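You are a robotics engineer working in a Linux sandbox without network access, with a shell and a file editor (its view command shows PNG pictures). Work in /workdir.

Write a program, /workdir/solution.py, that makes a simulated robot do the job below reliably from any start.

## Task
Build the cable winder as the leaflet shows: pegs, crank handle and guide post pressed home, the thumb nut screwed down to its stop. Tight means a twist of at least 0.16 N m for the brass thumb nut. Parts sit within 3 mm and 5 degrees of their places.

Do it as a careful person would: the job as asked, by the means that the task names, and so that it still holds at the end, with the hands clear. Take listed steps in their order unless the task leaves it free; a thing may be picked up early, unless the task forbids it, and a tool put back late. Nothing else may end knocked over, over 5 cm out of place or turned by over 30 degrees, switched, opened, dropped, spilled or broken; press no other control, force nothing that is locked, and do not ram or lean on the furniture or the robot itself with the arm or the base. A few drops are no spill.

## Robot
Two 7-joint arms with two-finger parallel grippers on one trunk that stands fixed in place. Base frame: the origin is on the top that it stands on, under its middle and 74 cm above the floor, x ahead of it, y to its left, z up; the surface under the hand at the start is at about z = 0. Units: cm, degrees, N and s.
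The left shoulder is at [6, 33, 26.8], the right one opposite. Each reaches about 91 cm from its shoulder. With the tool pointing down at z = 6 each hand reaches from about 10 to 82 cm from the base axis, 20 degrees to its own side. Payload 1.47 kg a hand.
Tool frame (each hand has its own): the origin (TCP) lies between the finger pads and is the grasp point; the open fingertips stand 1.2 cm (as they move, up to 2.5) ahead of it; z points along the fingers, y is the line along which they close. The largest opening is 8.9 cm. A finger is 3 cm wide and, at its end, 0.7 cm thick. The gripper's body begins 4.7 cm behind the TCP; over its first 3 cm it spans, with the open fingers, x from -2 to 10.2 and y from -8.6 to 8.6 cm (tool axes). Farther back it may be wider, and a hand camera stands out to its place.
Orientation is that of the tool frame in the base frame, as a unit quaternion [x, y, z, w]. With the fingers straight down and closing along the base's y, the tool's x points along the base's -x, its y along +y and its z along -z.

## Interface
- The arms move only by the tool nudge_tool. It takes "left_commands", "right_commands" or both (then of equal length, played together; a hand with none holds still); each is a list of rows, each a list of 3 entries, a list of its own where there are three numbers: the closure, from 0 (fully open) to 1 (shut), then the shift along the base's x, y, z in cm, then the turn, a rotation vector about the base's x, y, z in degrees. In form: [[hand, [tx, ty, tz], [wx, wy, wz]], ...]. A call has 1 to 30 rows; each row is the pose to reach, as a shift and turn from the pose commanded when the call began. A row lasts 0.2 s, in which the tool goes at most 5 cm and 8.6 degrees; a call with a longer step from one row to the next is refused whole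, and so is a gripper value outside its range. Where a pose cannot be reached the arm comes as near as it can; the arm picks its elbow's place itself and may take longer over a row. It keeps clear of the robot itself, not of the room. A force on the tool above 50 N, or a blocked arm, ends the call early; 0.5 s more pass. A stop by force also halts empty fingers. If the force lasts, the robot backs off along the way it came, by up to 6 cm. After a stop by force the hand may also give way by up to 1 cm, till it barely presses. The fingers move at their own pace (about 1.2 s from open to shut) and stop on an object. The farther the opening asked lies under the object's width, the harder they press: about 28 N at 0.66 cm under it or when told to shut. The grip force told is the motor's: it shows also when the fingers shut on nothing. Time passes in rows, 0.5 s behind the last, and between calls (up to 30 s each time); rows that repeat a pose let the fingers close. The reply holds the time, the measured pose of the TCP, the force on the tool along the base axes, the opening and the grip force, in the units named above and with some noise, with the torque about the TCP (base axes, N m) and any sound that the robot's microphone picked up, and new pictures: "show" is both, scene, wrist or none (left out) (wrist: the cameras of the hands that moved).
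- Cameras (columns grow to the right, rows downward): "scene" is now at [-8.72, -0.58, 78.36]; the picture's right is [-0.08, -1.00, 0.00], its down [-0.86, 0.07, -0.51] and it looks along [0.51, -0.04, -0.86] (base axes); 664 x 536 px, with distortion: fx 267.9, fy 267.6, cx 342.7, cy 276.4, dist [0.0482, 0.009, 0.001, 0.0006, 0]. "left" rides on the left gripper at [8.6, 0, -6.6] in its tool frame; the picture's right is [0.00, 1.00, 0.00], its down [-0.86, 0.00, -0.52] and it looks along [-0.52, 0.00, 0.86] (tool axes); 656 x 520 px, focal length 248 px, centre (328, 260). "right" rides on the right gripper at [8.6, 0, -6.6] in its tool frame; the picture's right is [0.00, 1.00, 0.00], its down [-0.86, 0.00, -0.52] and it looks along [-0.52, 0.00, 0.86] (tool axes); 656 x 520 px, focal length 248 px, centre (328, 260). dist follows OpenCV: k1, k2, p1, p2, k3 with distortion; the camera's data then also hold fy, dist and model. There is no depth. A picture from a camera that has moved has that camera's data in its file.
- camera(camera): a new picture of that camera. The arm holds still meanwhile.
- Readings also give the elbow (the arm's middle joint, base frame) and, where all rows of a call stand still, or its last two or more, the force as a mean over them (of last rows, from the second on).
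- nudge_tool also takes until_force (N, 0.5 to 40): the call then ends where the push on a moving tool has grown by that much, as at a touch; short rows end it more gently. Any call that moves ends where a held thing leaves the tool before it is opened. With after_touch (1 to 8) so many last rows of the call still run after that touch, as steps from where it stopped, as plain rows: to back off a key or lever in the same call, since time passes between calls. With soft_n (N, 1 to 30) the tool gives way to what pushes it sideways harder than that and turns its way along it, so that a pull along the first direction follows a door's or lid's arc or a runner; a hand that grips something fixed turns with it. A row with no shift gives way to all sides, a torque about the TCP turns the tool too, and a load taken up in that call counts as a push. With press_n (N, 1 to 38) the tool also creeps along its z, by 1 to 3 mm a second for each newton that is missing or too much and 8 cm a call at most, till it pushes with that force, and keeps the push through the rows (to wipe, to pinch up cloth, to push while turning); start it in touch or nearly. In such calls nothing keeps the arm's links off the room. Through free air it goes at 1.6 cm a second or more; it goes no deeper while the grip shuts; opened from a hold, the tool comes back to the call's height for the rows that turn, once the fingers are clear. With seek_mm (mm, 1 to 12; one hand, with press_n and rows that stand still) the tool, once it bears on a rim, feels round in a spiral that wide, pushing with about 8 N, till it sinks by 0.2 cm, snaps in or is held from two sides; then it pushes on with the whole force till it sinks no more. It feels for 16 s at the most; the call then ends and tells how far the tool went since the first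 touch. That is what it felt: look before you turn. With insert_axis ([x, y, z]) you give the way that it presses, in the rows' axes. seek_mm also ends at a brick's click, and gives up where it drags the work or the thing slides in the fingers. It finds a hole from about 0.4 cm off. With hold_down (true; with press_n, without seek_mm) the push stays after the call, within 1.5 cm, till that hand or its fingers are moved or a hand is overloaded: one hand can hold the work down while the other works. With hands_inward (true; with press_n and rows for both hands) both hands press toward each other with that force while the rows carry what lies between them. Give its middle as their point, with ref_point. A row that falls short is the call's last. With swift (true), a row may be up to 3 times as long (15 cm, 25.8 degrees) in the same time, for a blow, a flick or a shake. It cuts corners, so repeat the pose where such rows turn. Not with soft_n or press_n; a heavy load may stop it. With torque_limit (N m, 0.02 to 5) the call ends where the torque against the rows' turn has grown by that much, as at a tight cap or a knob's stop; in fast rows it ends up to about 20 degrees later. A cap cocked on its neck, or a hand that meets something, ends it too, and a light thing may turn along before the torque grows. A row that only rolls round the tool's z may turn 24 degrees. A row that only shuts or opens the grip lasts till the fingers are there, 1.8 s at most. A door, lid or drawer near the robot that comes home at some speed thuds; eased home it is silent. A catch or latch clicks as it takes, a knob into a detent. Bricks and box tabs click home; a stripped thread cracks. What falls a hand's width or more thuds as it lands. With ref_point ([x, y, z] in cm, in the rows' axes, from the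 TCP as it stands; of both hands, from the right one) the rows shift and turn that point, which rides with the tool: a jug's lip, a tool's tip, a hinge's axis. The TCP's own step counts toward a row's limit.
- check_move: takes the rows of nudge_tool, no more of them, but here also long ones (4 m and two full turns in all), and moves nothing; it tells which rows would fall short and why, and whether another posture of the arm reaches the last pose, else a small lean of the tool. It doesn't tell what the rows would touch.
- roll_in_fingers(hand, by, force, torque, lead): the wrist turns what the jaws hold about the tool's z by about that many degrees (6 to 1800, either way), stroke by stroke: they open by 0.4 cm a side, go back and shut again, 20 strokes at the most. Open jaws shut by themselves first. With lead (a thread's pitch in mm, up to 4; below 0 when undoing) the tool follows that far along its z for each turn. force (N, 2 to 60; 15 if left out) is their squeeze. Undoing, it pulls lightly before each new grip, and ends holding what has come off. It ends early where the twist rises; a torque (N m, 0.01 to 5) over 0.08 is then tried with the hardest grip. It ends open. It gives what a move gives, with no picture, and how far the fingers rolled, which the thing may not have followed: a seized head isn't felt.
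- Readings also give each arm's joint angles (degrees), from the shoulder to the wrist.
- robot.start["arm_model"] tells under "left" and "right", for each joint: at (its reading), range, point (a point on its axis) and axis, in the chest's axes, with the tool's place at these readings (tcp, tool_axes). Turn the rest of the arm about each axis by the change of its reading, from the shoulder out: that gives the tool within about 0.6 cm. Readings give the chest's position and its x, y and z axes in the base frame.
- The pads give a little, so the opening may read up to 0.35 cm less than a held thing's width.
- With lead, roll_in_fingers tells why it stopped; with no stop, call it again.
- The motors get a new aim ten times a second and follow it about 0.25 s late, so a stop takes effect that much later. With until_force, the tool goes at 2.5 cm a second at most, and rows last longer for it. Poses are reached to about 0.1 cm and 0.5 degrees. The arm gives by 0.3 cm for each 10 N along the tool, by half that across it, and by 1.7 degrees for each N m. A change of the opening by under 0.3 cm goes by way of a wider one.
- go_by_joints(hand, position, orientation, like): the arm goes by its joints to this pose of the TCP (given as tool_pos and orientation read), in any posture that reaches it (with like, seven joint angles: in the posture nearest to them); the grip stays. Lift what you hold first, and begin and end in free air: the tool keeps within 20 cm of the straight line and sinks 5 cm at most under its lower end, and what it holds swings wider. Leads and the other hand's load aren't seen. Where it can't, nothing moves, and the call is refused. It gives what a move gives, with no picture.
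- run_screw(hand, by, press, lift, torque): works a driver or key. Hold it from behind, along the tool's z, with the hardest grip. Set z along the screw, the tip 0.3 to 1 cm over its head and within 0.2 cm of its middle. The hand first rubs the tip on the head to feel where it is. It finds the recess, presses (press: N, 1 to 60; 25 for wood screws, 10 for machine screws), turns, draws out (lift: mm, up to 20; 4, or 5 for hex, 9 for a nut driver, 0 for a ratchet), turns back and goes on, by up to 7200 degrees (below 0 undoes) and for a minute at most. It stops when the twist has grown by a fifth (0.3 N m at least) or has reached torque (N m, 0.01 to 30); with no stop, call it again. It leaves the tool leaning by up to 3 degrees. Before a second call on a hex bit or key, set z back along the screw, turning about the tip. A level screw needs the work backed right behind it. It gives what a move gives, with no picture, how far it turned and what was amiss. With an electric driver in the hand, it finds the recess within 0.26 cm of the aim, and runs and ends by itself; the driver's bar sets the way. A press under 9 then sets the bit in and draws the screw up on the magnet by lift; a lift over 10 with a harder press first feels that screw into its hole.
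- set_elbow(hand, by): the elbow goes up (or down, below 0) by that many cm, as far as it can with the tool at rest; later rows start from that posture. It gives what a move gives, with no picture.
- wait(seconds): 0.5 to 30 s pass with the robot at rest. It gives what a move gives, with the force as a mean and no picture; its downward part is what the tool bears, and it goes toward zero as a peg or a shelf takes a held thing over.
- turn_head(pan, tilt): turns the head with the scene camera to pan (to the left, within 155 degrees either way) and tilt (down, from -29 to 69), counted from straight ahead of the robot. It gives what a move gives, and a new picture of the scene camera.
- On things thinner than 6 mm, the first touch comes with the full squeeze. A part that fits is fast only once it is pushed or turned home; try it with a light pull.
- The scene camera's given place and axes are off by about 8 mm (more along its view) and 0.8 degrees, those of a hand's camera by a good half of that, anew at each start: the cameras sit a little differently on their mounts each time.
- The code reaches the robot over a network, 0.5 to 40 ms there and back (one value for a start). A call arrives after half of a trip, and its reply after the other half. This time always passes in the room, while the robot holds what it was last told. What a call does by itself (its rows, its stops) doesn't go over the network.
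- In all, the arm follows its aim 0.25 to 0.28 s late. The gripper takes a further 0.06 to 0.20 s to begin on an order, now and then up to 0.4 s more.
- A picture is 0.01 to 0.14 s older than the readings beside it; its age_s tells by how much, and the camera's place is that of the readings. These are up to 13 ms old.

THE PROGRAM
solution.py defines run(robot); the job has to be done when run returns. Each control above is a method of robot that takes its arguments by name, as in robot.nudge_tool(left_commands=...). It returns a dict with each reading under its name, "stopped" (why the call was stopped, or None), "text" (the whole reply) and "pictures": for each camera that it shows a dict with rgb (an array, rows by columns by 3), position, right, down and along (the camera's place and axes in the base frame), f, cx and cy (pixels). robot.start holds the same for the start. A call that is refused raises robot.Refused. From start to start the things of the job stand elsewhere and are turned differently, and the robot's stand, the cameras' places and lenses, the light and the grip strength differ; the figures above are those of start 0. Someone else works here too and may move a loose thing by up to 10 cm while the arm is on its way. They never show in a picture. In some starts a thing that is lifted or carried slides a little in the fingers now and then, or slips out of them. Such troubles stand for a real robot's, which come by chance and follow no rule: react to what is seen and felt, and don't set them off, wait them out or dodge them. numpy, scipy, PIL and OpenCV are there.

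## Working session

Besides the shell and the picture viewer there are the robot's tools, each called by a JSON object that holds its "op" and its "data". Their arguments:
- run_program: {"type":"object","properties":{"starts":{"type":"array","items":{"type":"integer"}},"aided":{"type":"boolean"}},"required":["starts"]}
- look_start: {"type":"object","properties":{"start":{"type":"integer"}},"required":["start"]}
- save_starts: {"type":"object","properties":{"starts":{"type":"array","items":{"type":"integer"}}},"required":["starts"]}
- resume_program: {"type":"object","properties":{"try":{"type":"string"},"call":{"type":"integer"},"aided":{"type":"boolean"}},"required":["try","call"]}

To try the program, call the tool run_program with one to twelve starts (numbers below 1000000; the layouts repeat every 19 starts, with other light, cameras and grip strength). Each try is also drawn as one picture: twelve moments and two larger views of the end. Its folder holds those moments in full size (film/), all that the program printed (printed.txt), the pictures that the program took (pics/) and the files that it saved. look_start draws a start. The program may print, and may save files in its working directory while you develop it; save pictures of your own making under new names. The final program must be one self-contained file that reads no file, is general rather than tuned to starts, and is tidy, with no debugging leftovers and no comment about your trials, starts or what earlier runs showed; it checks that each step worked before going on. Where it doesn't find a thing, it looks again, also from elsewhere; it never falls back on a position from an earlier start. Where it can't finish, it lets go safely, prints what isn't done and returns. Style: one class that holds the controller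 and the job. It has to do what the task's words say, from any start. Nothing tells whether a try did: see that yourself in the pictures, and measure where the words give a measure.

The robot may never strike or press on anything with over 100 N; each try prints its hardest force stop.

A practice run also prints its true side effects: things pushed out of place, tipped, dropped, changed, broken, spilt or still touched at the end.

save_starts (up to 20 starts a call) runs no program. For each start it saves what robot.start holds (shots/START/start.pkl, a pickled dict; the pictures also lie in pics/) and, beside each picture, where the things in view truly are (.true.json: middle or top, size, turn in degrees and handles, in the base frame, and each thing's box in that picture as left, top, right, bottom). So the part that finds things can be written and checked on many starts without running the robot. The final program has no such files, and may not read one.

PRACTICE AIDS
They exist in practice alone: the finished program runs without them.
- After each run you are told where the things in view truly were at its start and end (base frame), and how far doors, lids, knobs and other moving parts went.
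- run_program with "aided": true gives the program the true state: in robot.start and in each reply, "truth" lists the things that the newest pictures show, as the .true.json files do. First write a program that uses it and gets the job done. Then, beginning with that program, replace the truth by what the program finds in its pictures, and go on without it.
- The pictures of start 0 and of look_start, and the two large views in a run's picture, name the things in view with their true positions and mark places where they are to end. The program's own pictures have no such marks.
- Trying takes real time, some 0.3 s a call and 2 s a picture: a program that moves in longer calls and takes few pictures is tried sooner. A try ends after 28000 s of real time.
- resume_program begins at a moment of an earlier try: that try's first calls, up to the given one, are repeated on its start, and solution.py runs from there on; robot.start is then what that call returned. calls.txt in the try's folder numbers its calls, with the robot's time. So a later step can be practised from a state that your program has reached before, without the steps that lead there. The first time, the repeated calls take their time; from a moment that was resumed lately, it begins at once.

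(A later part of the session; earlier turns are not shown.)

{"op": "run_program", "data": {"starts": [200,201,202,203,204,205,206,207,208,209,210,211]}}

```text
start 200: the program ran to its end; ended at 722 s after 338 calls; force stops 0; side effects: none; picture: runs/035_start200/film.png
truly, at the start (base frame, cm): winder foot middle [16.9, -1.0, 5.8], turned -146.0 degrees; orange bearing ring middle [38.9, -5.2, 0.6], turned -59.0 degrees; blue disc middle [16.3, 22.3, 1.6], turned 82.0 degrees; yellow disc middle [30.1, 14.8, 1.3], turned 111.0 degrees; winding peg middle [44.4, -18.2, 2.7], turned 100.0 degrees; winding peg middle [11.3, -14.1, 2.7], turned -15.0 degrees; winding peg middle [28.5, -5.4, 2.7], turned -4.0 degrees; winding peg middle [15.7, -19.0, 2.7], turned 25.0 degrees; brass thumb nut middle [29.8, 4.9, 0.7], turned 49.0 degrees; red crank handle middle [11.3, -20.6, 2.7], turned -42.0 degrees; black guide post middle [38.0, -15.1, 3.6], turned -145.0 degrees; cable winder leaflet middle [55.3, 6.2, 13.3], turned -93.0 degrees; black fuse cap middle [36.5, 33.5, 1.3], turned 90.0 degrees; ceramic fuse middle [37.8, 40.5, 2.0], turned 90.0 degrees; peg block middle [26.5, -19.5, 0.9], turned -90.0 degrees; purple cell middle [42.7, 46.5, 3.5], turned 90.0 degrees
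truly, at the end (base frame, cm): winder foot middle [16.9, -1.0, 5.8], turned -146.0 degrees; blue disc middle [18.9, 0.3, 4.6], turned 33.0 degrees; yellow disc middle [18.9, 0.3, 8.9], turned -146.0 degrees; winding peg middle [20.6, -2.2, 5.9], turned 4.0 degrees; winding peg middle [16.4, -1.3, 5.9], turned -20.0 degrees; winding peg middle [21.5, 1.9, 5.9], turned 44.0 degrees; brass thumb nut middle [18.9, 0.3, 10.9], turned 68.0 degrees; red crank handle middle [15.6, 1.0, 10.4], turned 176.0 degrees; black guide post middle [11.9, -4.4, 4.2], turned -95.0 degrees; silver battery charger middle [34.8, 56.0, 3.4], turned 90.0 degrees; green blanking plug middle [34.8, 47.0, 2.4], turned 90.0 degrees; purple cell middle [38.9, 46.5, 3.5], turned -90.0 degrees; plug block middle [37.8, 61.0, 1.8], turned -90.0 degrees; purple cell middle [42.7, 46.5, 3.5], turned 90.0 degrees; charging bar leaflet middle [57.8, 59.0, 13.3], turned -90.0 degrees; black fuse cap middle [36.5, 33.5, 1.3], turned 90.0 degrees
The ring is mounted.
The blue is mounted.
The peg is mounted.
The peg is mounted.
The peg is mounted.
The peg is mounted.
The yellow is mounted.
The nut is mounted.
The handle is mounted.
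The post is mounted.
The cable winder is built.

start 201: the program ran to its end; ended at 738 s after 362 calls; force stops 0; side effects: none; picture: runs/035_start201/film.png
truly, at the start (base frame, cm): winder foot middle [18.9, 0.1, 5.8], turned 12.0 degrees; orange bearing ring middle [34.2, 8.6, 0.6], turned -123.0 degrees; blue disc middle [24.3, 14.1, 1.6], turned -9.0 degrees; yellow disc middle [38.1, 19.1, 1.3], turned -100.0 degrees; winding peg middle [40.7, 10.4, 2.7], turned -95.0 degrees; winding peg middle [31.7, -29.0, 2.7], turned 108.0 degrees; winding peg middle [18.0, -9.4, 2.7], turned 44.0 degrees; winding peg middle [32.3, 0.3, 2.7], turned -145.0 degrees; brass thumb nut middle [43.1, -0.1, 0.7], turned -179.0 degrees; red crank handle middle [7.5, -15.5, 2.7], turned -74.0 degrees; black guide post middle [11.3, -20.2, 3.6], turned 110.0 degrees; cable winder leaflet middle [57.0, 4.9, 13.3], turned -90.0 degrees; black fuse cap middle [36.5, 33.5, 1.3], turned 90.0 degrees; peg block middle [26.5, -19.5, 0.9], turned -90.0 degrees; ceramic fuse middle [37.8, 40.5, 2.0], turned 90.0 degrees; purple cell middle [42.7, 46.5, 3.5], turned 90.0 degrees
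truly, at the end (base frame, cm): winder foot middle [18.9, 0.1, 5.8], turned 12.0 degrees; blue disc middle [16.5, -0.4, 4.6], turned -78.0 degrees; yellow disc middle [16.5, -0.4, 8.9], turned 12.0 degrees; winding peg middle [17.1, -3.3, 5.9], turned -129.0 degrees; winding peg middle [15.9, 2.6, 5.9], turned 122.0 degrees; winding peg middle [19.4, 0.3, 5.9], turned -157.0 degrees; brass thumb nut middle [16.6, -0.4, 10.9], turned -145.0 degrees; red crank handle middle [19.3, -2.2, 10.4], turned -71.0 degrees; black guide post middle [24.8, 1.4, 4.2], turned 135.0 degrees; silver battery charger middle [34.8, 56.0, 3.4], turned 90.0 degrees; green blanking plug middle [34.8, 47.0, 2.4], turned 90.0 degrees; purple cell middle [38.9, 46.5, 3.5], turned -90.0 degrees; plug block middle [37.8, 61.0, 1.8], turned -90.0 degrees; purple cell middle [42.7, 46.5, 3.5], turned 90.0 degrees; charging bar leaflet middle [57.9, 59.0, 13.3], turned -90.0 degrees; black fuse cap middle [36.5, 33.5, 1.3], turned 90.0 degrees
The ring is mounted.
The blue is mounted.
The peg is mounted.
The peg is mounted.
The peg is mounted.
The peg is mounted.
The yellow is mounted.
The nut is mounted.
The handle is mounted.
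The post is mounted.
The cable winder is built.

start 202: the program ran to its end; ended at 1051 s after 507 calls; force stops 0; side effects: none; picture: runs/035_start202/film.png
truly, at the start (base frame, cm): winder foot middle [28.3, -3.0, 5.8], turned -74.0 degrees; orange bearing ring middle [45.2, -20.9, 0.6], turned -149.0 degrees; blue disc middle [21.6, 16.4, 1.6], turned -61.0 degrees; yellow disc middle [46.0, 19.7, 1.3], turned 95.0 degrees; winding peg middle [32.5, 8.5, 2.7], turned 127.0 degrees; winding peg middle [17.7, -27.8, 2.7], turned -43.0 degrees; winding peg middle [43.7, 9.6, 2.7], turned -48.0 degrees; winding peg middle [40.2, -2.7, 2.7], turned -122.0 degrees; brass thumb nut middle [46.1, -8.2, 0.7], turned -100.0 degrees; red crank handle middle [26.7, -36.0, 2.7], turned -102.0 degrees; black guide post middle [40.7, -32.0, 3.6], turned -42.0 degrees; black fuse cap middle [41.5, 28.5, 1.3], turned 90.0 degrees; ceramic fuse middle [42.8, 35.5, 2.0], turned 90.0 degrees; peg block middle [31.5, -24.5, 0.9], turned -90.0 degrees; cable winder leaflet middle [61.0, -9.3, 13.3], turned -91.0 degrees; purple cell middle [43.9, 41.5, 3.5], turned -90.0 degrees
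truly, at the end (base frame, cm): winder foot middle [28.3, -3.0, 5.8], turned -74.0 degrees; blue disc middle [27.7, -0.6, 4.6], turned -75.0 degrees; yellow disc middle [27.7, -0.6, 8.9], turned -75.0 degrees; winding peg middle [28.5, -3.5, 5.9], turned -118.0 degrees; winding peg middle [24.8, -1.4, 5.9], turned -88.0 degrees; winding peg middle [30.6, 0.2, 5.9], turned -108.0 degrees; brass thumb nut middle [27.7, -0.6, 10.9], turned -102.0 degrees; red crank handle middle [26.0, -3.6, 10.4], turned -151.0 degrees; black guide post middle [30.0, -8.7, 4.2], turned 0.0 degrees; silver battery charger middle [39.8, 51.0, 3.4], turned 90.0 degrees; plug block middle [42.8, 56.0, 1.8], turned -90.0 degrees; green blanking plug middle [39.8, 42.0, 2.4], turned 90.0 degrees; purple cell middle [43.9, 41.5, 3.5], turned -90.0 degrees; purple cell middle [47.7, 41.5, 3.5], turned 90.0 degrees; ceramic fuse middle [42.8, 35.5, 2.0], turned 90.0 degrees; charging bar leaflet middle [62.8, 54.0, 13.3], turned -90.0 degrees
The ring is mounted.
Trouble: the right hand was stopped in row 7 (right hand): the held thing left the tool; the commanded pose is now the measured one.
Trouble: the left hand was stopped in row 8 (left hand): the held thing left the tool; the commanded pose is now the measured one.
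The blue is mounted.
The peg is mounted.
The peg is mounted.
Trouble: the left hand was stopped in row 8 (left hand): the held thing left the tool; the commanded pose is now the measured one.
The peg is mounted.
The peg is mounted.
The yellow is mounted.
The nut is mounted.
The handle is mounted.
Trouble: the right hand was stopped in row 8 (right hand): the held thing left the tool; the commanded pose is now the measured one.
The post is mounted.
The cable winder is built.

start 203: the program ran to its end; ended at 787 s after 385 calls; force stops 0; side effects: none; picture: runs/035_start203/film.png
truly, at the start (base frame, cm): winder foot middle [25.1, -1.8, 5.8], turned -85.0 degrees; orange bearing ring middle [10.6, 2.5, 0.6], turned 106.0 degrees; blue disc middle [17.2, 21.0, 1.6], turned 112.0 degrees; yellow disc middle [36.1, 24.4, 1.3], turned -107.0 degrees; winding peg middle [14.7, -11.1, 2.7], turned 174.0 degrees; winding peg middle [26.5, -31.5, 2.7], turned 42.0 degrees; winding peg middle [39.0, -16.6, 2.7], turned -52.0 degrees; brass thumb nut middle [27.0, 15.7, 0.7], turned 78.0 degrees; red crank handle middle [11.8, 8.8, 2.7], turned 32.0 degrees; black guide post middle [9.9, -15.2, 3.6], turned 100.0 degrees; peg block middle [26.5, -19.5, 0.9], turned -90.0 degrees; cable winder leaflet middle [58.2, 6.3, 13.3], turned -90.0 degrees; black fuse cap middle [36.5, 33.5, 1.3], turned 90.0 degrees; ceramic fuse middle [37.8, 40.5, 2.0], turned 90.0 degrees; purple cell middle [38.9, 46.5, 3.5], turned -90.0 degrees; purple cell middle [42.7, 46.5, 3.5], turned 90.0 degrees
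truly, at the end (base frame, cm): winder foot middle [25.1, -1.8, 5.8], turned -85.0 degrees; blue disc middle [24.9, 0.7, 4.6], turned 96.0 degrees; yellow disc middle [24.9, 0.7, 8.9], turned -85.0 degrees; winding peg middle [21.9, 0.4, 5.9], turned 174.0 degrees; winding peg middle [27.9, 1.0, 5.9], turned -160.0 degrees; winding peg middle [25.2, -2.3, 5.9], turned -62.0 degrees; brass thumb nut middle [24.9, 0.6, 10.9], turned -103.0 degrees; red crank handle middle [22.7, -1.9, 10.4], turned 47.0 degrees; black guide post middle [25.6, -7.8, 4.2], turned 29.0 degrees; silver battery charger middle [34.8, 56.0, 3.4], turned 90.0 degrees; green blanking plug middle [34.8, 47.0, 2.4], turned 90.0 degrees; purple cell middle [38.9, 46.5, 3.5], turned -90.0 degrees; plug block middle [37.8, 61.0, 1.8], turned -90.0 degrees; purple cell middle [42.7, 46.5, 3.5], turned 90.0 degrees; ceramic fuse middle [37.8, 40.5, 2.0], turned 90.0 degrees; charging bar leaflet middle [57.9, 59.0, 13.3], turned -90.0 degrees
The ring is mounted.
The blue is mounted.
The peg is mounted.
The peg is mounted.
The peg is mounted.
The peg is mounted.
Trouble: the yellow isn't where it was.
The yellow is mounted.
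The nut is mounted.
The handle is mounted.
The post is mounted.
The cable winder is built.

start 204: the program ran to its end; ended at 694 s after 324 calls; force stops 0; side effects: none; picture: runs/035_start204/film.png
truly, at the start (base frame, cm): winder foot middle [28.7, -5.0, 5.8], turned -87.0 degrees; orange bearing ring middle [42.8, 4.7, 0.6], turned 150.0 degrees; blue disc middle [30.4, 16.2, 1.6], turned -64.0 degrees; yellow disc middle [44.5, 16.7, 1.3], turned -114.0 degrees; winding peg middle [19.5, -11.9, 2.7], turned 143.0 degrees; winding peg middle [22.6, -18.5, 2.7], turned -18.0 degrees; winding peg middle [16.4, -27.0, 2.7], turned -59.0 degrees; winding peg middle [11.4, -15.8, 2.7], turned -50.0 degrees; brass thumb nut middle [40.6, -7.4, 0.7], turned 14.0 degrees; red crank handle middle [41.2, -21.4, 2.7], turned -143.0 degrees; black guide post middle [41.6, -15.5, 3.6], turned 165.0 degrees; cable winder leaflet middle [62.4, -4.0, 13.3], turned -90.0 degrees; peg block middle [31.5, -24.5, 0.9], turned -90.0 degrees; black fuse cap middle [41.5, 28.5, 1.3], turned 90.0 degrees; ceramic fuse middle [42.8, 35.5, 2.0], turned 90.0 degrees; purple cell middle [43.9, 41.5, 3.5], turned -90.0 degrees
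truly, at the end (base frame, cm): winder foot middle [28.7, -5.0, 5.8], turned -87.0 degrees; blue disc middle [28.6, -2.6, 4.6], turned -85.0 degrees; yellow disc middle [28.6, -2.6, 8.9], turned -85.0 degrees; winding peg middle [28.8, -5.6, 5.9], turned 163.0 degrees; winding peg middle [31.6, -2.3, 5.9], turned 4.0 degrees; winding peg middle [28.4, 0.4, 5.9], turned -24.0 degrees; winding peg middle [25.6, -2.8, 5.9], turned -49.0 degrees; brass thumb nut middle [28.6, -2.6, 10.9], turned 38.0 degrees; red crank handle middle [26.4, -5.1, 10.4], turned -138.0 degrees; black guide post middle [29.0, -11.0, 4.2], turned -177.0 degrees; silver battery charger middle [39.8, 51.0, 3.4], turned 90.0 degrees; plug block middle [42.8, 56.0, 1.8], turned -90.0 degrees; green blanking plug middle [39.8, 42.0, 2.4], turned 90.0 degrees; purple cell middle [43.9, 41.5, 3.5], turned -90.0 degrees; purple cell middle [47.7, 41.5, 3.5], turned 90.0 degrees; ceramic fuse middle [42.8, 35.5, 2.0], turned 90.0 degrees
The ring is mounted.
The blue is mounted.
The peg is mounted.
The peg is mounted.
The peg is mounted.
The peg is mounted.
The yellow is mounted.
The nut is mounted.
The handle is mounted.
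The post is mounted.
The cable winder is built.

start 205: the program ran to its end; ended at 1004 s after 467 calls; force stops 0; side effects: none; picture: runs/035_start205/film.png
truly, at the start (base frame, cm): winder foot middle [26.3, 2.1, 5.8], turned -89.0 degrees; orange bearing ring middle [15.6, -2.9, 0.6], turned 60.0 degrees; blue disc middle [9.8, 19.9, 1.6], turned 58.0 degrees; yellow disc middle [29.6, 20.6, 1.3], turned 115.0 degrees; winding peg middle [34.2, -6.8, 2.7], turned 165.0 degrees; winding peg middle [27.7, -29.8, 0.7], turned -179.0 degrees; winding peg middle [8.6, -18.7, 2.7], turned -176.0 degrees; winding peg middle [14.1, -15.4, 2.7], turned -161.0 degrees; brass thumb nut middle [35.8, -1.5, 0.7], turned 72.0 degrees; red crank handle middle [40.1, -18.8, 2.7], turned 42.0 degrees; black guide post middle [7.9, -5.0, 3.6], turned -58.0 degrees; peg block middle [26.5, -19.5, 0.9], turned -90.0 degrees; cable winder leaflet middle [56.7, 2.8, 13.3], turned -90.0 degrees; black fuse cap middle [36.5, 33.5, 1.3], turned 90.0 degrees; light switch rocker middle [68.5, -42.0, 45.3], turned to 7.0 degrees (shut -7.0, open 7.0); ceramic fuse middle [37.8, 40.5, 2.0], turned 90.0 degrees
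truly, at the end (base frame, cm): winder foot middle [26.3, 2.1, 5.8], turned -89.0 degrees; blue disc middle [26.3, 4.5, 4.6], turned 87.0 degrees; yellow disc middle [26.3, 4.5, 8.9], turned -91.0 degrees; winding peg middle [26.2, 1.6, 5.9], turned 175.0 degrees; winding peg middle [23.3, 4.7, 5.9], turned -28.0 degrees; winding peg middle [26.4, 7.5, 5.9], turned -126.0 degrees; winding peg middle [29.3, 4.4, 5.9], turned -131.0 degrees; brass thumb nut middle [26.3, 4.5, 10.9], turned 80.0 degrees; red crank handle middle [23.9, 2.2, 10.4], turned 83.0 degrees; black guide post middle [26.4, -3.9, 4.2], turned -88.0 degrees; silver battery charger middle [34.8, 56.0, 3.4], turned 90.0 degrees; green blanking plug middle [34.8, 47.0, 2.4], turned 90.0 degrees; purple cell middle [38.9, 46.5, 3.5], turned -90.0 degrees; plug block middle [37.8, 61.0, 1.8], turned -90.0 degrees; purple cell middle [42.7, 46.5, 3.5], turned 90.0 degrees; ceramic fuse middle [37.8, 40.5, 2.0], turned 90.0 degrees
truly, parts that move: light switch rocker turns from -7 (shut) to 7 (open) degrees: 7 at the start, 7 to 7 on the way, 7 at the end
The ring is mounted.
The blue is mounted.
The peg is mounted.
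The peg is mounted.
The peg is mounted.
Trouble: the right hand was stopped in row 14 (right hand): the held thing left the tool; the commanded pose is now the measured one.
Trouble: the peg isn't where it was.
The peg is mounted.
The yellow is mounted.
The nut is mounted.
The handle is mounted.
The post is mounted.
The cable winder is built.

start 206: the program ran to its end; ended at 764 s after 359 calls; force stops 0; side effects: none; picture: runs/035_start206/film.png
truly, at the start (base frame, cm): winder foot middle [16.9, 3.4, 5.8], turned 152.0 degrees; orange bearing ring middle [30.1, 1.6, 0.6], turned 88.0 degrees; blue disc middle [23.4, 23.4, 1.6], turned 171.0 degrees; yellow disc middle [38.0, 14.8, 1.3], turned -89.0 degrees; winding peg middle [8.5, -19.3, 2.7], turned -56.0 degrees; winding peg middle [38.1, -2.2, 2.7], turned -8.0 degrees; winding peg middle [42.6, -28.6, 2.7], turned 89.0 degrees; winding peg middle [13.5, -27.2, 2.7], turned 49.0 degrees; brass thumb nut middle [33.2, -6.5, 0.7], turned -126.0 degrees; red crank handle middle [37.5, -23.3, 2.7], turned -179.0 degrees; black guide post middle [34.4, -0.2, 3.6], turned -3.0 degrees; cable winder leaflet middle [55.3, -4.0, 13.3], turned -92.0 degrees; peg block middle [26.5, -19.5, 0.9], turned -90.0 degrees; black fuse cap middle [36.5, 33.5, 1.3], turned 90.0 degrees; ceramic fuse middle [37.8, 40.5, 2.0], turned 90.0 degrees; purple cell middle [42.7, 46.5, 3.5], turned 90.0 degrees
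truly, at the end (base frame, cm): winder foot middle [16.9, 3.4, 5.8], turned 151.0 degrees; blue disc middle [19.1, 2.3, 4.6], turned 151.0 degrees; yellow disc middle [19.1, 2.3, 8.9], turned 151.0 degrees; winding peg middle [20.5, 4.9, 5.9], turned -55.0 degrees; winding peg middle [21.7, 0.8, 5.9], turned -20.0 degrees; winding peg middle [16.5, 3.7, 5.9], turned 168.0 degrees; winding peg middle [17.6, -0.4, 5.9], turned 124.0 degrees; brass thumb nut middle [19.0, 2.3, 10.9], turned -134.0 degrees; red crank handle middle [18.1, 5.6, 10.4], turned -115.0 degrees; black guide post middle [11.7, 6.4, 4.2], turned 28.0 degrees; silver battery charger middle [34.8, 56.0, 3.4], turned 90.0 degrees; green blanking plug middle [34.8, 47.0, 2.4], turned 90.0 degrees; purple cell middle [38.9, 46.5, 3.5], turned -90.0 degrees; plug block middle [37.8, 61.0, 1.8], turned -90.0 degrees; purple cell middle [42.7, 46.5, 3.5], turned 90.0 degrees; charging bar leaflet middle [57.8, 59.0, 13.3], turned -90.0 degrees
truly, parts that move: light switch rocker turns from -7 (shut) to 7 (open) degrees: 7 at the start, 7 to 7 on the way, 7 at the end
The ring is mounted.
The blue is mounted.
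The peg is mounted.
The peg is mounted.
The peg is mounted.
The peg is mounted.
The yellow is mounted.
The nut is mounted.
The handle is mounted.
The post is mounted.
The cable winder is built.

start 207: the program ran to its end; ended at 753 s after 350 calls; force stops 0; side effects: none; picture: runs/035_start207/film.png
truly, at the start (base frame, cm): winder foot middle [30.2, -0.7, 5.8], turned -162.0 degrees; orange bearing ring middle [31.5, 14.5, 0.6], turned 67.0 degrees; blue disc middle [12.5, 17.1, 1.6], turned 75.0 degrees; yellow disc middle [35.9, 23.9, 1.3], turned -85.0 degrees; winding peg middle [39.9, -12.0, 2.7], turned 17.0 degrees; winding peg middle [26.6, -30.0, 2.7], turned 139.0 degrees; winding peg middle [49.8, -23.8, 2.7], turned 106.0 degrees; winding peg middle [33.1, -9.9, 0.7], turned 1.0 degrees; brass thumb nut middle [44.4, -3.8, 0.7], turned -95.0 degrees; red crank handle middle [16.5, -18.1, 2.7], turned -90.0 degrees; black guide post middle [15.4, -21.8, 3.6], turned -178.0 degrees; peg block middle [31.5, -19.5, 0.9], turned -90.0 degrees; cable winder leaflet middle [61.3, 6.1, 13.3], turned -95.0 degrees; black fuse cap middle [41.5, 33.5, 1.3], turned 90.0 degrees; ceramic fuse middle [42.8, 40.5, 2.0], turned 90.0 degrees
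truly, at the end (base frame, cm): winder foot middle [30.2, -0.7, 5.8], turned -162.0 degrees; blue disc middle [32.5, 0.0, 4.6], turned 110.0 degrees; yellow disc middle [32.5, 0.0, 8.9], turned -160.0 degrees; winding peg middle [29.7, -1.0, 5.9], turned 2.0 degrees; winding peg middle [35.3, 1.0, 5.9], turned 174.0 degrees; winding peg middle [31.5, 2.8, 5.9], turned 146.0 degrees; winding peg middle [33.6, -2.8, 5.9], turned 94.0 degrees; brass thumb nut middle [32.5, 0.0, 10.9], turned -100.0 degrees; red crank handle middle [29.4, 1.4, 10.4], turned 15.0 degrees; black guide post middle [24.5, -2.6, 4.2], turned -160.0 degrees; silver battery charger middle [39.8, 56.0, 3.4], turned 90.0 degrees; green blanking plug middle [39.8, 47.0, 2.4], turned 90.0 degrees; purple cell middle [43.9, 46.5, 3.5], turned -90.0 degrees; plug block middle [42.8, 61.0, 1.8], turned -90.0 degrees; purple cell middle [47.7, 46.5, 3.5], turned 90.0 degrees; black fuse cap middle [41.5, 33.5, 1.3], turned 90.0 degrees
The ring is mounted.
The blue is mounted.
The peg is mounted.
The peg is mounted.
The peg is mounted.
The peg is mounted.
The yellow is mounted.
The nut is mounted.
The handle is mounted.
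The post is mounted.
The cable winder is built.

start 208: the program ran to its end; ended at 692 s after 324 calls; force stops 0; side effects: none; picture: runs/035_start208/film.png
truly, at the start (base frame, cm): winder foot middle [30.6, -4.4, 5.8], turned -2.0 degrees; orange bearing ring middle [43.5, -10.4, 0.6], turned 83.0 degrees; blue disc middle [24.8, 11.0, 1.6], turned 161.0 degrees; yellow disc middle [38.0, 12.3, 1.3], turned -19.0 degrees; winding peg middle [46.9, -5.3, 2.7], turned -84.0 degrees; winding peg middle [27.9, -12.7, 2.7], turned -55.0 degrees; winding peg middle [18.2, -19.2, 2.7], turned 177.0 degrees; winding peg middle [46.1, -31.2, 2.7], turned 125.0 degrees; brass thumb nut middle [37.4, -14.0, 0.7], turned 65.0 degrees; red crank handle middle [28.9, -24.4, 3.5], turned 105.0 degrees; black guide post middle [31.6, -12.6, 3.6], turned 14.0 degrees; cable winder leaflet middle [62.2, -2.2, 13.3], turned -88.0 degrees; peg block middle [31.5, -24.5, 0.9], turned -90.0 degrees; black fuse cap middle [41.5, 28.5, 1.3], turned 90.0 degrees; ceramic fuse middle [42.8, 35.5, 2.0], turned 90.0 degrees; purple cell middle [47.7, 41.5, 3.5], turned 90.0 degrees
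truly, at the end (base frame, cm): winder foot middle [30.6, -4.4, 5.8], turned -2.0 degrees; blue disc middle [28.1, -4.3, 4.6], turned 176.0 degrees; yellow disc middle [28.1, -4.3, 8.9], turned -3.0 degrees; winding peg middle [27.9, -7.3, 5.9], turned -103.0 degrees; winding peg middle [25.1, -4.1, 5.9], turned -25.0 degrees; winding peg middle [31.1, -4.5, 5.9], turned -154.0 degrees; brass thumb nut middle [28.2, -4.3, 10.9], turned 86.0 degrees; red crank handle middle [30.4, -6.9, 10.3], turned 143.0 degrees; black guide post middle [36.7, -4.6, 4.2], turned 57.0 degrees; silver battery charger middle [39.8, 51.0, 3.4], turned 90.0 degrees; plug block middle [42.8, 56.0, 1.8], turned -90.0 degrees; green blanking plug middle [39.8, 42.0, 2.4], turned 90.0 degrees; purple cell middle [43.9, 41.5, 3.5], turned -90.0 degrees; purple cell middle [47.7, 41.5, 3.5], turned 90.0 degrees; charging bar leaflet middle [62.8, 54.0, 13.3], turned -90.0 degrees; black fuse cap middle [41.5, 28.5, 1.3], turned 90.0 degrees
The ring is mounted.
The blue is mounted.
The peg is mounted.
The peg is mounted.
The peg is mounted.
The peg is mounted.
The yellow is mounted.
The nut is mounted.
The handle is mounted.
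The post is mounted.
The cable winder is built.

start 209: the program ran to its end; ended at 778 s after 390 calls; force stops 0; side effects: none; picture: runs/035_start209/film.png
truly, at the start (base frame, cm): winder foot middle [32.9, -4.5, 5.8], turned -105.0 degrees; orange bearing ring middle [21.5, 5.0, 0.6], turned -130.0 degrees; blue disc middle [18.6, 13.9, 1.6], turned 94.0 degrees; yellow disc middle [33.5, 13.2, 1.3], turned -67.0 degrees; winding peg middle [15.9, -20.3, 2.7], turned 177.0 degrees; winding peg middle [39.0, -16.5, 2.7], turned 4.0 degrees; winding peg middle [21.9, -21.5, 2.7], turned -85.0 degrees; winding peg middle [19.5, -30.3, 2.7], turned 29.0 degrees; brass thumb nut middle [28.7, 25.9, 0.7], turned 137.0 degrees; red crank handle middle [39.2, -31.5, 2.7], turned 130.0 degrees; black guide post middle [14.7, -5.5, 3.6], turned 97.0 degrees; peg block middle [31.5, -24.5, 0.9], turned -90.0 degrees; cable winder leaflet middle [61.3, -5.7, 13.3], turned -89.0 degrees; black fuse cap middle [41.5, 28.5, 1.3], turned 90.0 degrees; purple cell middle [43.9, 41.5, 3.5], turned -90.0 degrees; light switch rocker middle [73.5, -47.0, 45.3], turned to 7.0 degrees (shut -7.0, open 7.0)
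truly, at the end (base frame, cm): winder foot middle [32.9, -4.4, 5.8], turned -105.0 degrees; blue disc middle [33.6, -2.1, 4.6], turned 74.0 degrees; yellow disc middle [33.6, -2.1, 8.9], turned -105.0 degrees; winding peg middle [36.5, -2.9, 5.9], turned 160.0 degrees; winding peg middle [32.8, -5.0, 5.9], turned -73.0 degrees; winding peg middle [30.7, -1.3, 5.9], turned 122.0 degrees; brass thumb nut middle [33.5, -2.1, 10.9], turned 109.0 degrees; red crank handle middle [30.6, -3.8, 10.4], turned 174.0 degrees; black guide post middle [31.4, -10.2, 4.2], turned 67.0 degrees; silver battery charger middle [39.8, 51.0, 3.4], turned 90.0 degrees; plug block middle [42.8, 56.0, 1.8], turned -90.0 degrees; green blanking plug middle [39.8, 42.0, 2.4], turned 90.0 degrees; purple cell middle [43.9, 41.5, 3.5], turned -90.0 degrees; purple cell middle [47.7, 41.5, 3.5], turned 90.0 degrees; ceramic fuse middle [42.8, 35.5, 2.0], turned 90.0 degrees; charging bar leaflet middle [62.8, 54.0, 13.3], turned -90.0 degrees
truly, parts that move: light switch rocker turns from -7 (shut) to 7 (open) degrees: 7 at the start, 7 to 7 on the way, 7 at the end
Trouble: the left hand was stopped in row 8 (left hand): the held thing left the tool; the commanded pose is now the measured one.
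The ring is mounted.
The blue is mounted.
The peg is mounted.
The peg is mounted.
The peg is mounted.
The peg is mounted.
The yellow is mounted.
The nut is mounted.
The handle is mounted.
The post is mounted.
The cable winder is built.

start 210: the program ran to its end; ended at 707 s after 338 calls; force stops 0; side effects: none; picture: runs/035_start210/film.png
truly, at the start (base frame, cm): winder foot middle [22.6, -1.8, 5.8], turned -97.0 degrees; orange bearing ring middle [34.1, 7.3, 0.6], turned 159.0 degrees; blue disc middle [18.8, 15.5, 1.6], turned 9.0 degrees; yellow disc middle [42.1, 17.7, 1.3], turned -140.0 degrees; winding peg middle [14.3, -22.8, 2.7], turned 157.0 degrees; winding peg middle [43.1, -17.8, 2.7], turned -173.0 degrees; winding peg middle [28.8, -13.1, 2.7], turned 119.0 degrees; winding peg middle [24.2, -33.8, 2.7], turned -85.0 degrees; brass thumb nut middle [47.4, -11.5, 0.7], turned -162.0 degrees; red crank handle middle [45.2, -30.3, 2.7], turned -128.0 degrees; black guide post middle [42.1, -11.6, 3.6], turned -120.0 degrees; peg block middle [31.5, -24.5, 0.9], turned -90.0 degrees; cable winder leaflet middle [62.4, -4.0, 13.3], turned -90.0 degrees; light switch rocker middle [73.5, -47.0, 45.3], turned to 7.0 degrees (shut -7.0, open 7.0); black fuse cap middle [41.5, 28.5, 1.3], turned 90.0 degrees; ceramic fuse middle [42.8, 35.5, 2.0], turned 90.0 degrees
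truly, at the end (base frame, cm): winder foot middle [22.6, -1.8, 5.8], turned -97.0 degrees; blue disc middle [22.9, 0.6, 4.6], turned -5.0 degrees; yellow disc middle [22.9, 0.6, 8.9], turned -96.0 degrees; winding peg middle [23.2, 3.6, 5.9], turned 167.0 degrees; winding peg middle [25.9, 0.3, 5.9], turned -137.0 degrees; winding peg middle [22.6, -2.4, 5.9], turned 113.0 degrees; winding peg middle [19.9, 0.9, 5.9], turned 51.0 degrees; brass thumb nut middle [22.9, 0.6, 10.9], turned -132.0 degrees; red crank handle middle [20.3, -1.5, 10.4], turned -75.0 degrees; black guide post middle [21.8, -7.7, 4.2], turned -98.0 degrees; silver battery charger middle [39.8, 51.0, 3.4], turned 90.0 degrees; plug block middle [42.8, 56.0, 1.8], turned -90.0 degrees; green blanking plug middle [39.8, 42.0, 2.4], turned 90.0 degrees; purple cell middle [43.9, 41.5, 3.5], turned -90.0 degrees; purple cell middle [47.7, 41.5, 3.5], turned 90.0 degrees; charging bar leaflet middle [62.9, 54.0, 13.3], turned -90.0 degrees
truly, parts that move: light switch rocker turns from -7 (shut) to 7 (open) degrees: 7 at the start, 7 to 7 on the way, 7 at the end
The ring is mounted.
The blue is mounted.
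The peg is mounted.
The peg is mounted.
The peg is mounted.
The peg is mounted.
The yellow is mounted.
The nut is mounted.
The handle is mounted.
The post is mounted.
The cable winder is built.

start 211: the program ran to its end; ended at 696 s after 325 calls; force stops 0; side effects: none; picture: runs/035_start211/film.png
truly, at the start (base frame, cm): winder foot middle [12.8, -2.8, 5.8], turned 93.0 degrees; orange bearing ring middle [30.5, 1.6, 0.6], turned 98.0 degrees; blue disc middle [14.9, 18.6, 1.6], turned 145.0 degrees; yellow disc middle [35.4, 21.9, 1.3], turned 103.0 degrees; winding peg middle [44.5, -18.7, 2.7], turned 133.0 degrees; winding peg middle [26.4, 5.7, 2.7], turned -148.0 degrees; winding peg middle [25.7, 22.7, 2.7], turned -40.0 degrees; winding peg middle [39.9, 2.1, 2.7], turned 31.0 degrees; brass thumb nut middle [24.7, -34.4, 0.7], turned -103.0 degrees; red crank handle middle [34.7, -22.9, 2.7], turned 141.0 degrees; black guide post middle [37.2, -4.9, 3.6], turned -104.0 degrees; cable winder leaflet middle [56.1, 6.0, 13.3], turned -91.0 degrees; peg block middle [26.5, -19.5, 0.9], turned -90.0 degrees; black fuse cap middle [36.5, 33.5, 1.3], turned 90.0 degrees
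truly, at the end (base frame, cm): winder foot middle [12.8, -2.8, 5.8], turned 93.0 degrees; blue disc middle [12.9, -5.2, 4.6], turned 93.0 degrees; yellow disc middle [12.9, -5.2, 8.9], turned 93.0 degrees; winding peg middle [12.7, -2.2, 5.9], turned -164.0 degrees; winding peg middle [15.9, -5.0, 5.9], turned -169.0 degrees; winding peg middle [13.1, -8.2, 5.9], turned -97.0 degrees; brass thumb nut middle [12.9, -5.2, 10.9], turned -107.0 degrees; red crank handle middle [15.2, -2.6, 10.4], turned -159.0 degrees; black guide post middle [12.6, 3.3, 4.2], turned -71.0 degrees; silver battery charger middle [34.8, 56.0, 3.4], turned 90.0 degrees; green blanking plug middle [34.8, 47.0, 2.4], turned 90.0 degrees; purple cell middle [38.9, 46.5, 3.5], turned -90.0 degrees; plug block middle [37.8, 61.0, 1.8], turned -90.0 degrees; purple cell middle [42.7, 46.5, 3.5], turned 90.0 degrees; charging bar leaflet middle [57.8, 59.0, 13.3], turned -90.0 degrees; black fuse cap middle [36.5, 33.5, 1.3], turned 90.0 degrees
The ring is mounted.
The blue is mounted.
The peg is mounted.
The peg is mounted.
The peg is mounted.
The peg is mounted.
The yellow is mounted.
The nut is mounted.
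The handle is mounted.
The post is mounted.
The cable winder is built.
```

```bash
cd /workdir; cat mont2.py; python3 mont2.py 035 200:-19 201:-19 202:-28 203:-19 204:-19 205:-19 206:-19 207:-19 208:-19 209:-19 210:-19 211:-19; ls runs/035_start202/pics | wc -l; ls runs/035_start202
```

```text
import sys,glob,cv2,numpy as np
tiles=[]
for arg in sys.argv[2:]:
    start,i=arg.split(':')
    num=lambda p:int(p.split('/')[-1].split('_')[0])
    pics=sorted((p for p in glob.glob(f'runs/{sys.argv[1]}_start{start}/pics/*.png') if 'scene' not in p),key=num)
    im=cv2.imread(pics[int(i)]); h,w=im.shape[:2]
    im=im[h//2-230:h//2+170,w//2-200:w//2+200].copy()
    im=np.clip(im*(160/np.percentile(im,85)),0,255).astype(np.uint8)
    cv2.putText(im,f'{start} {num(pics[int(i)])}',(3,14),0,.5,(255,255,255),1); tiles.append(im)
while len(tiles)%4: tiles.append(tiles[0]*0)
cv2.imwrite('v/mont.png',np.vstack([np.hstack(tiles[i:i+4]) for i in range(0,len(tiles),4)]))
230
calls.txt
film
film.png
pics
printed.txt
solution.py
```

View /workdir/v/mont.png

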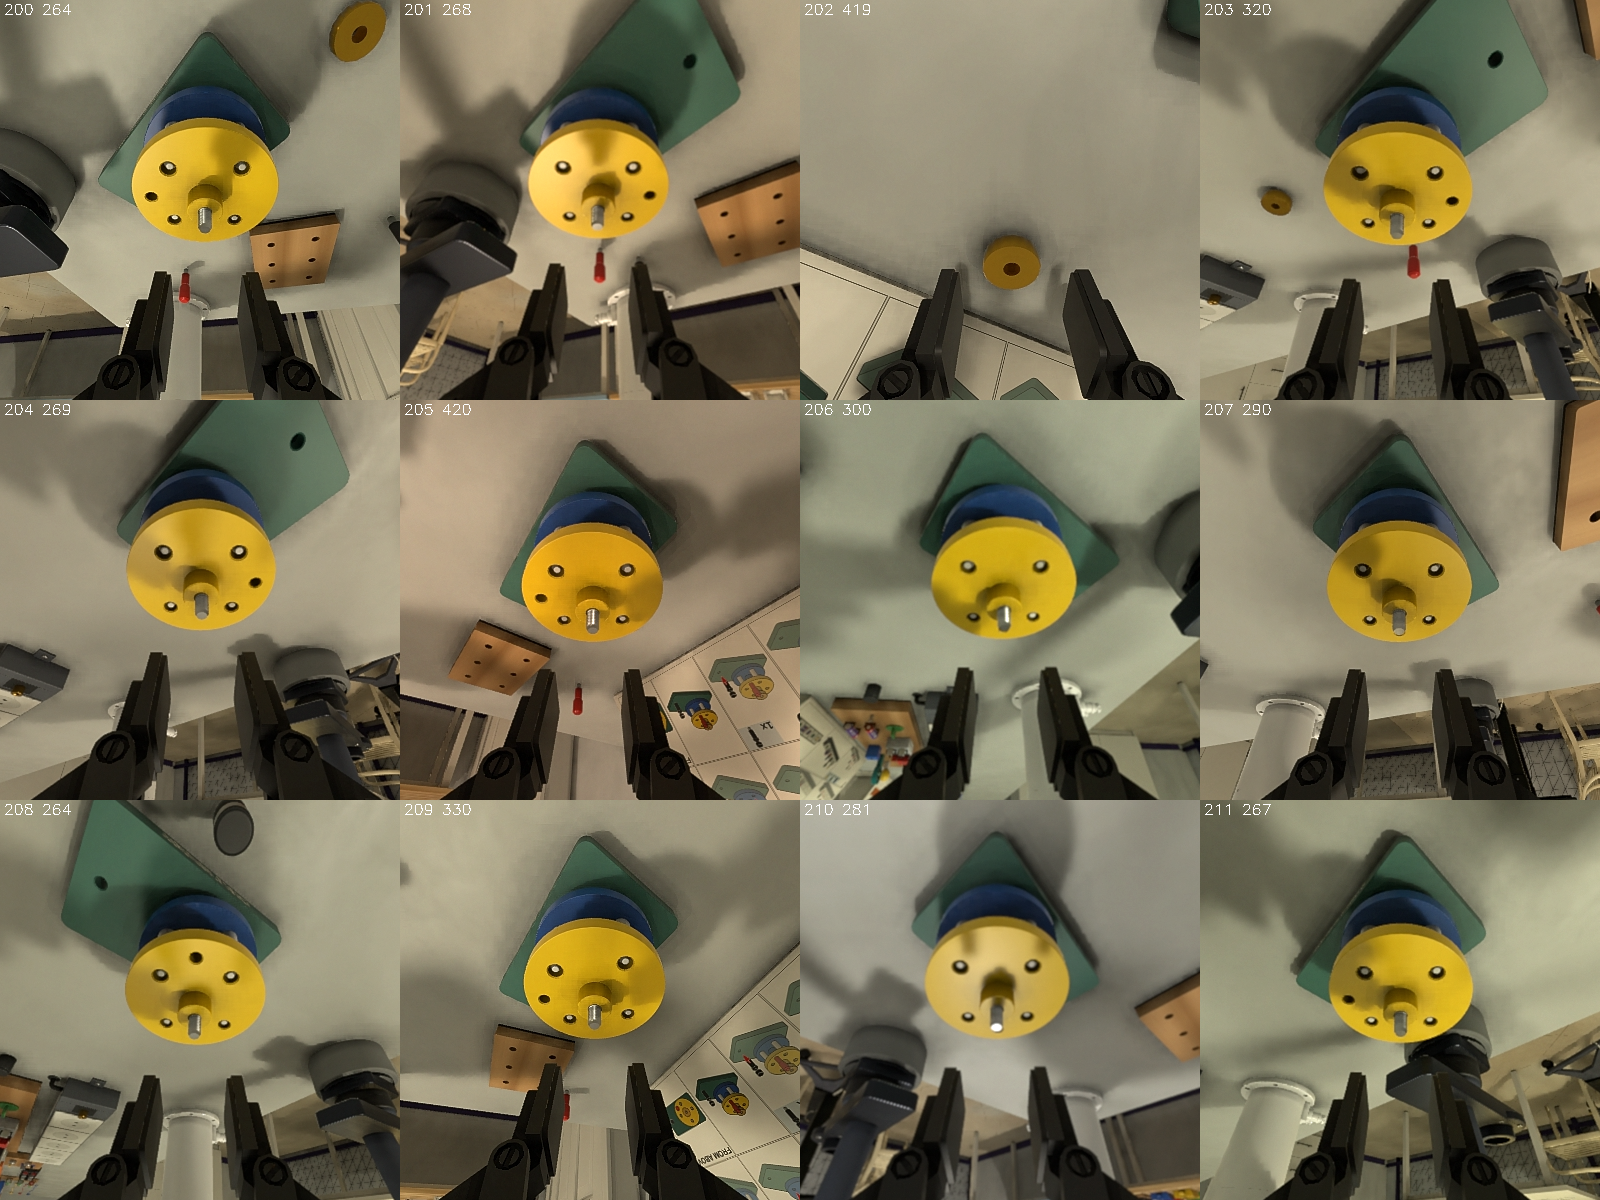

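```bash
cd /workdir && python3 mont2.py 035 202:-30 202:-31 202:-1 205:-1
```

```text
(no output)
```

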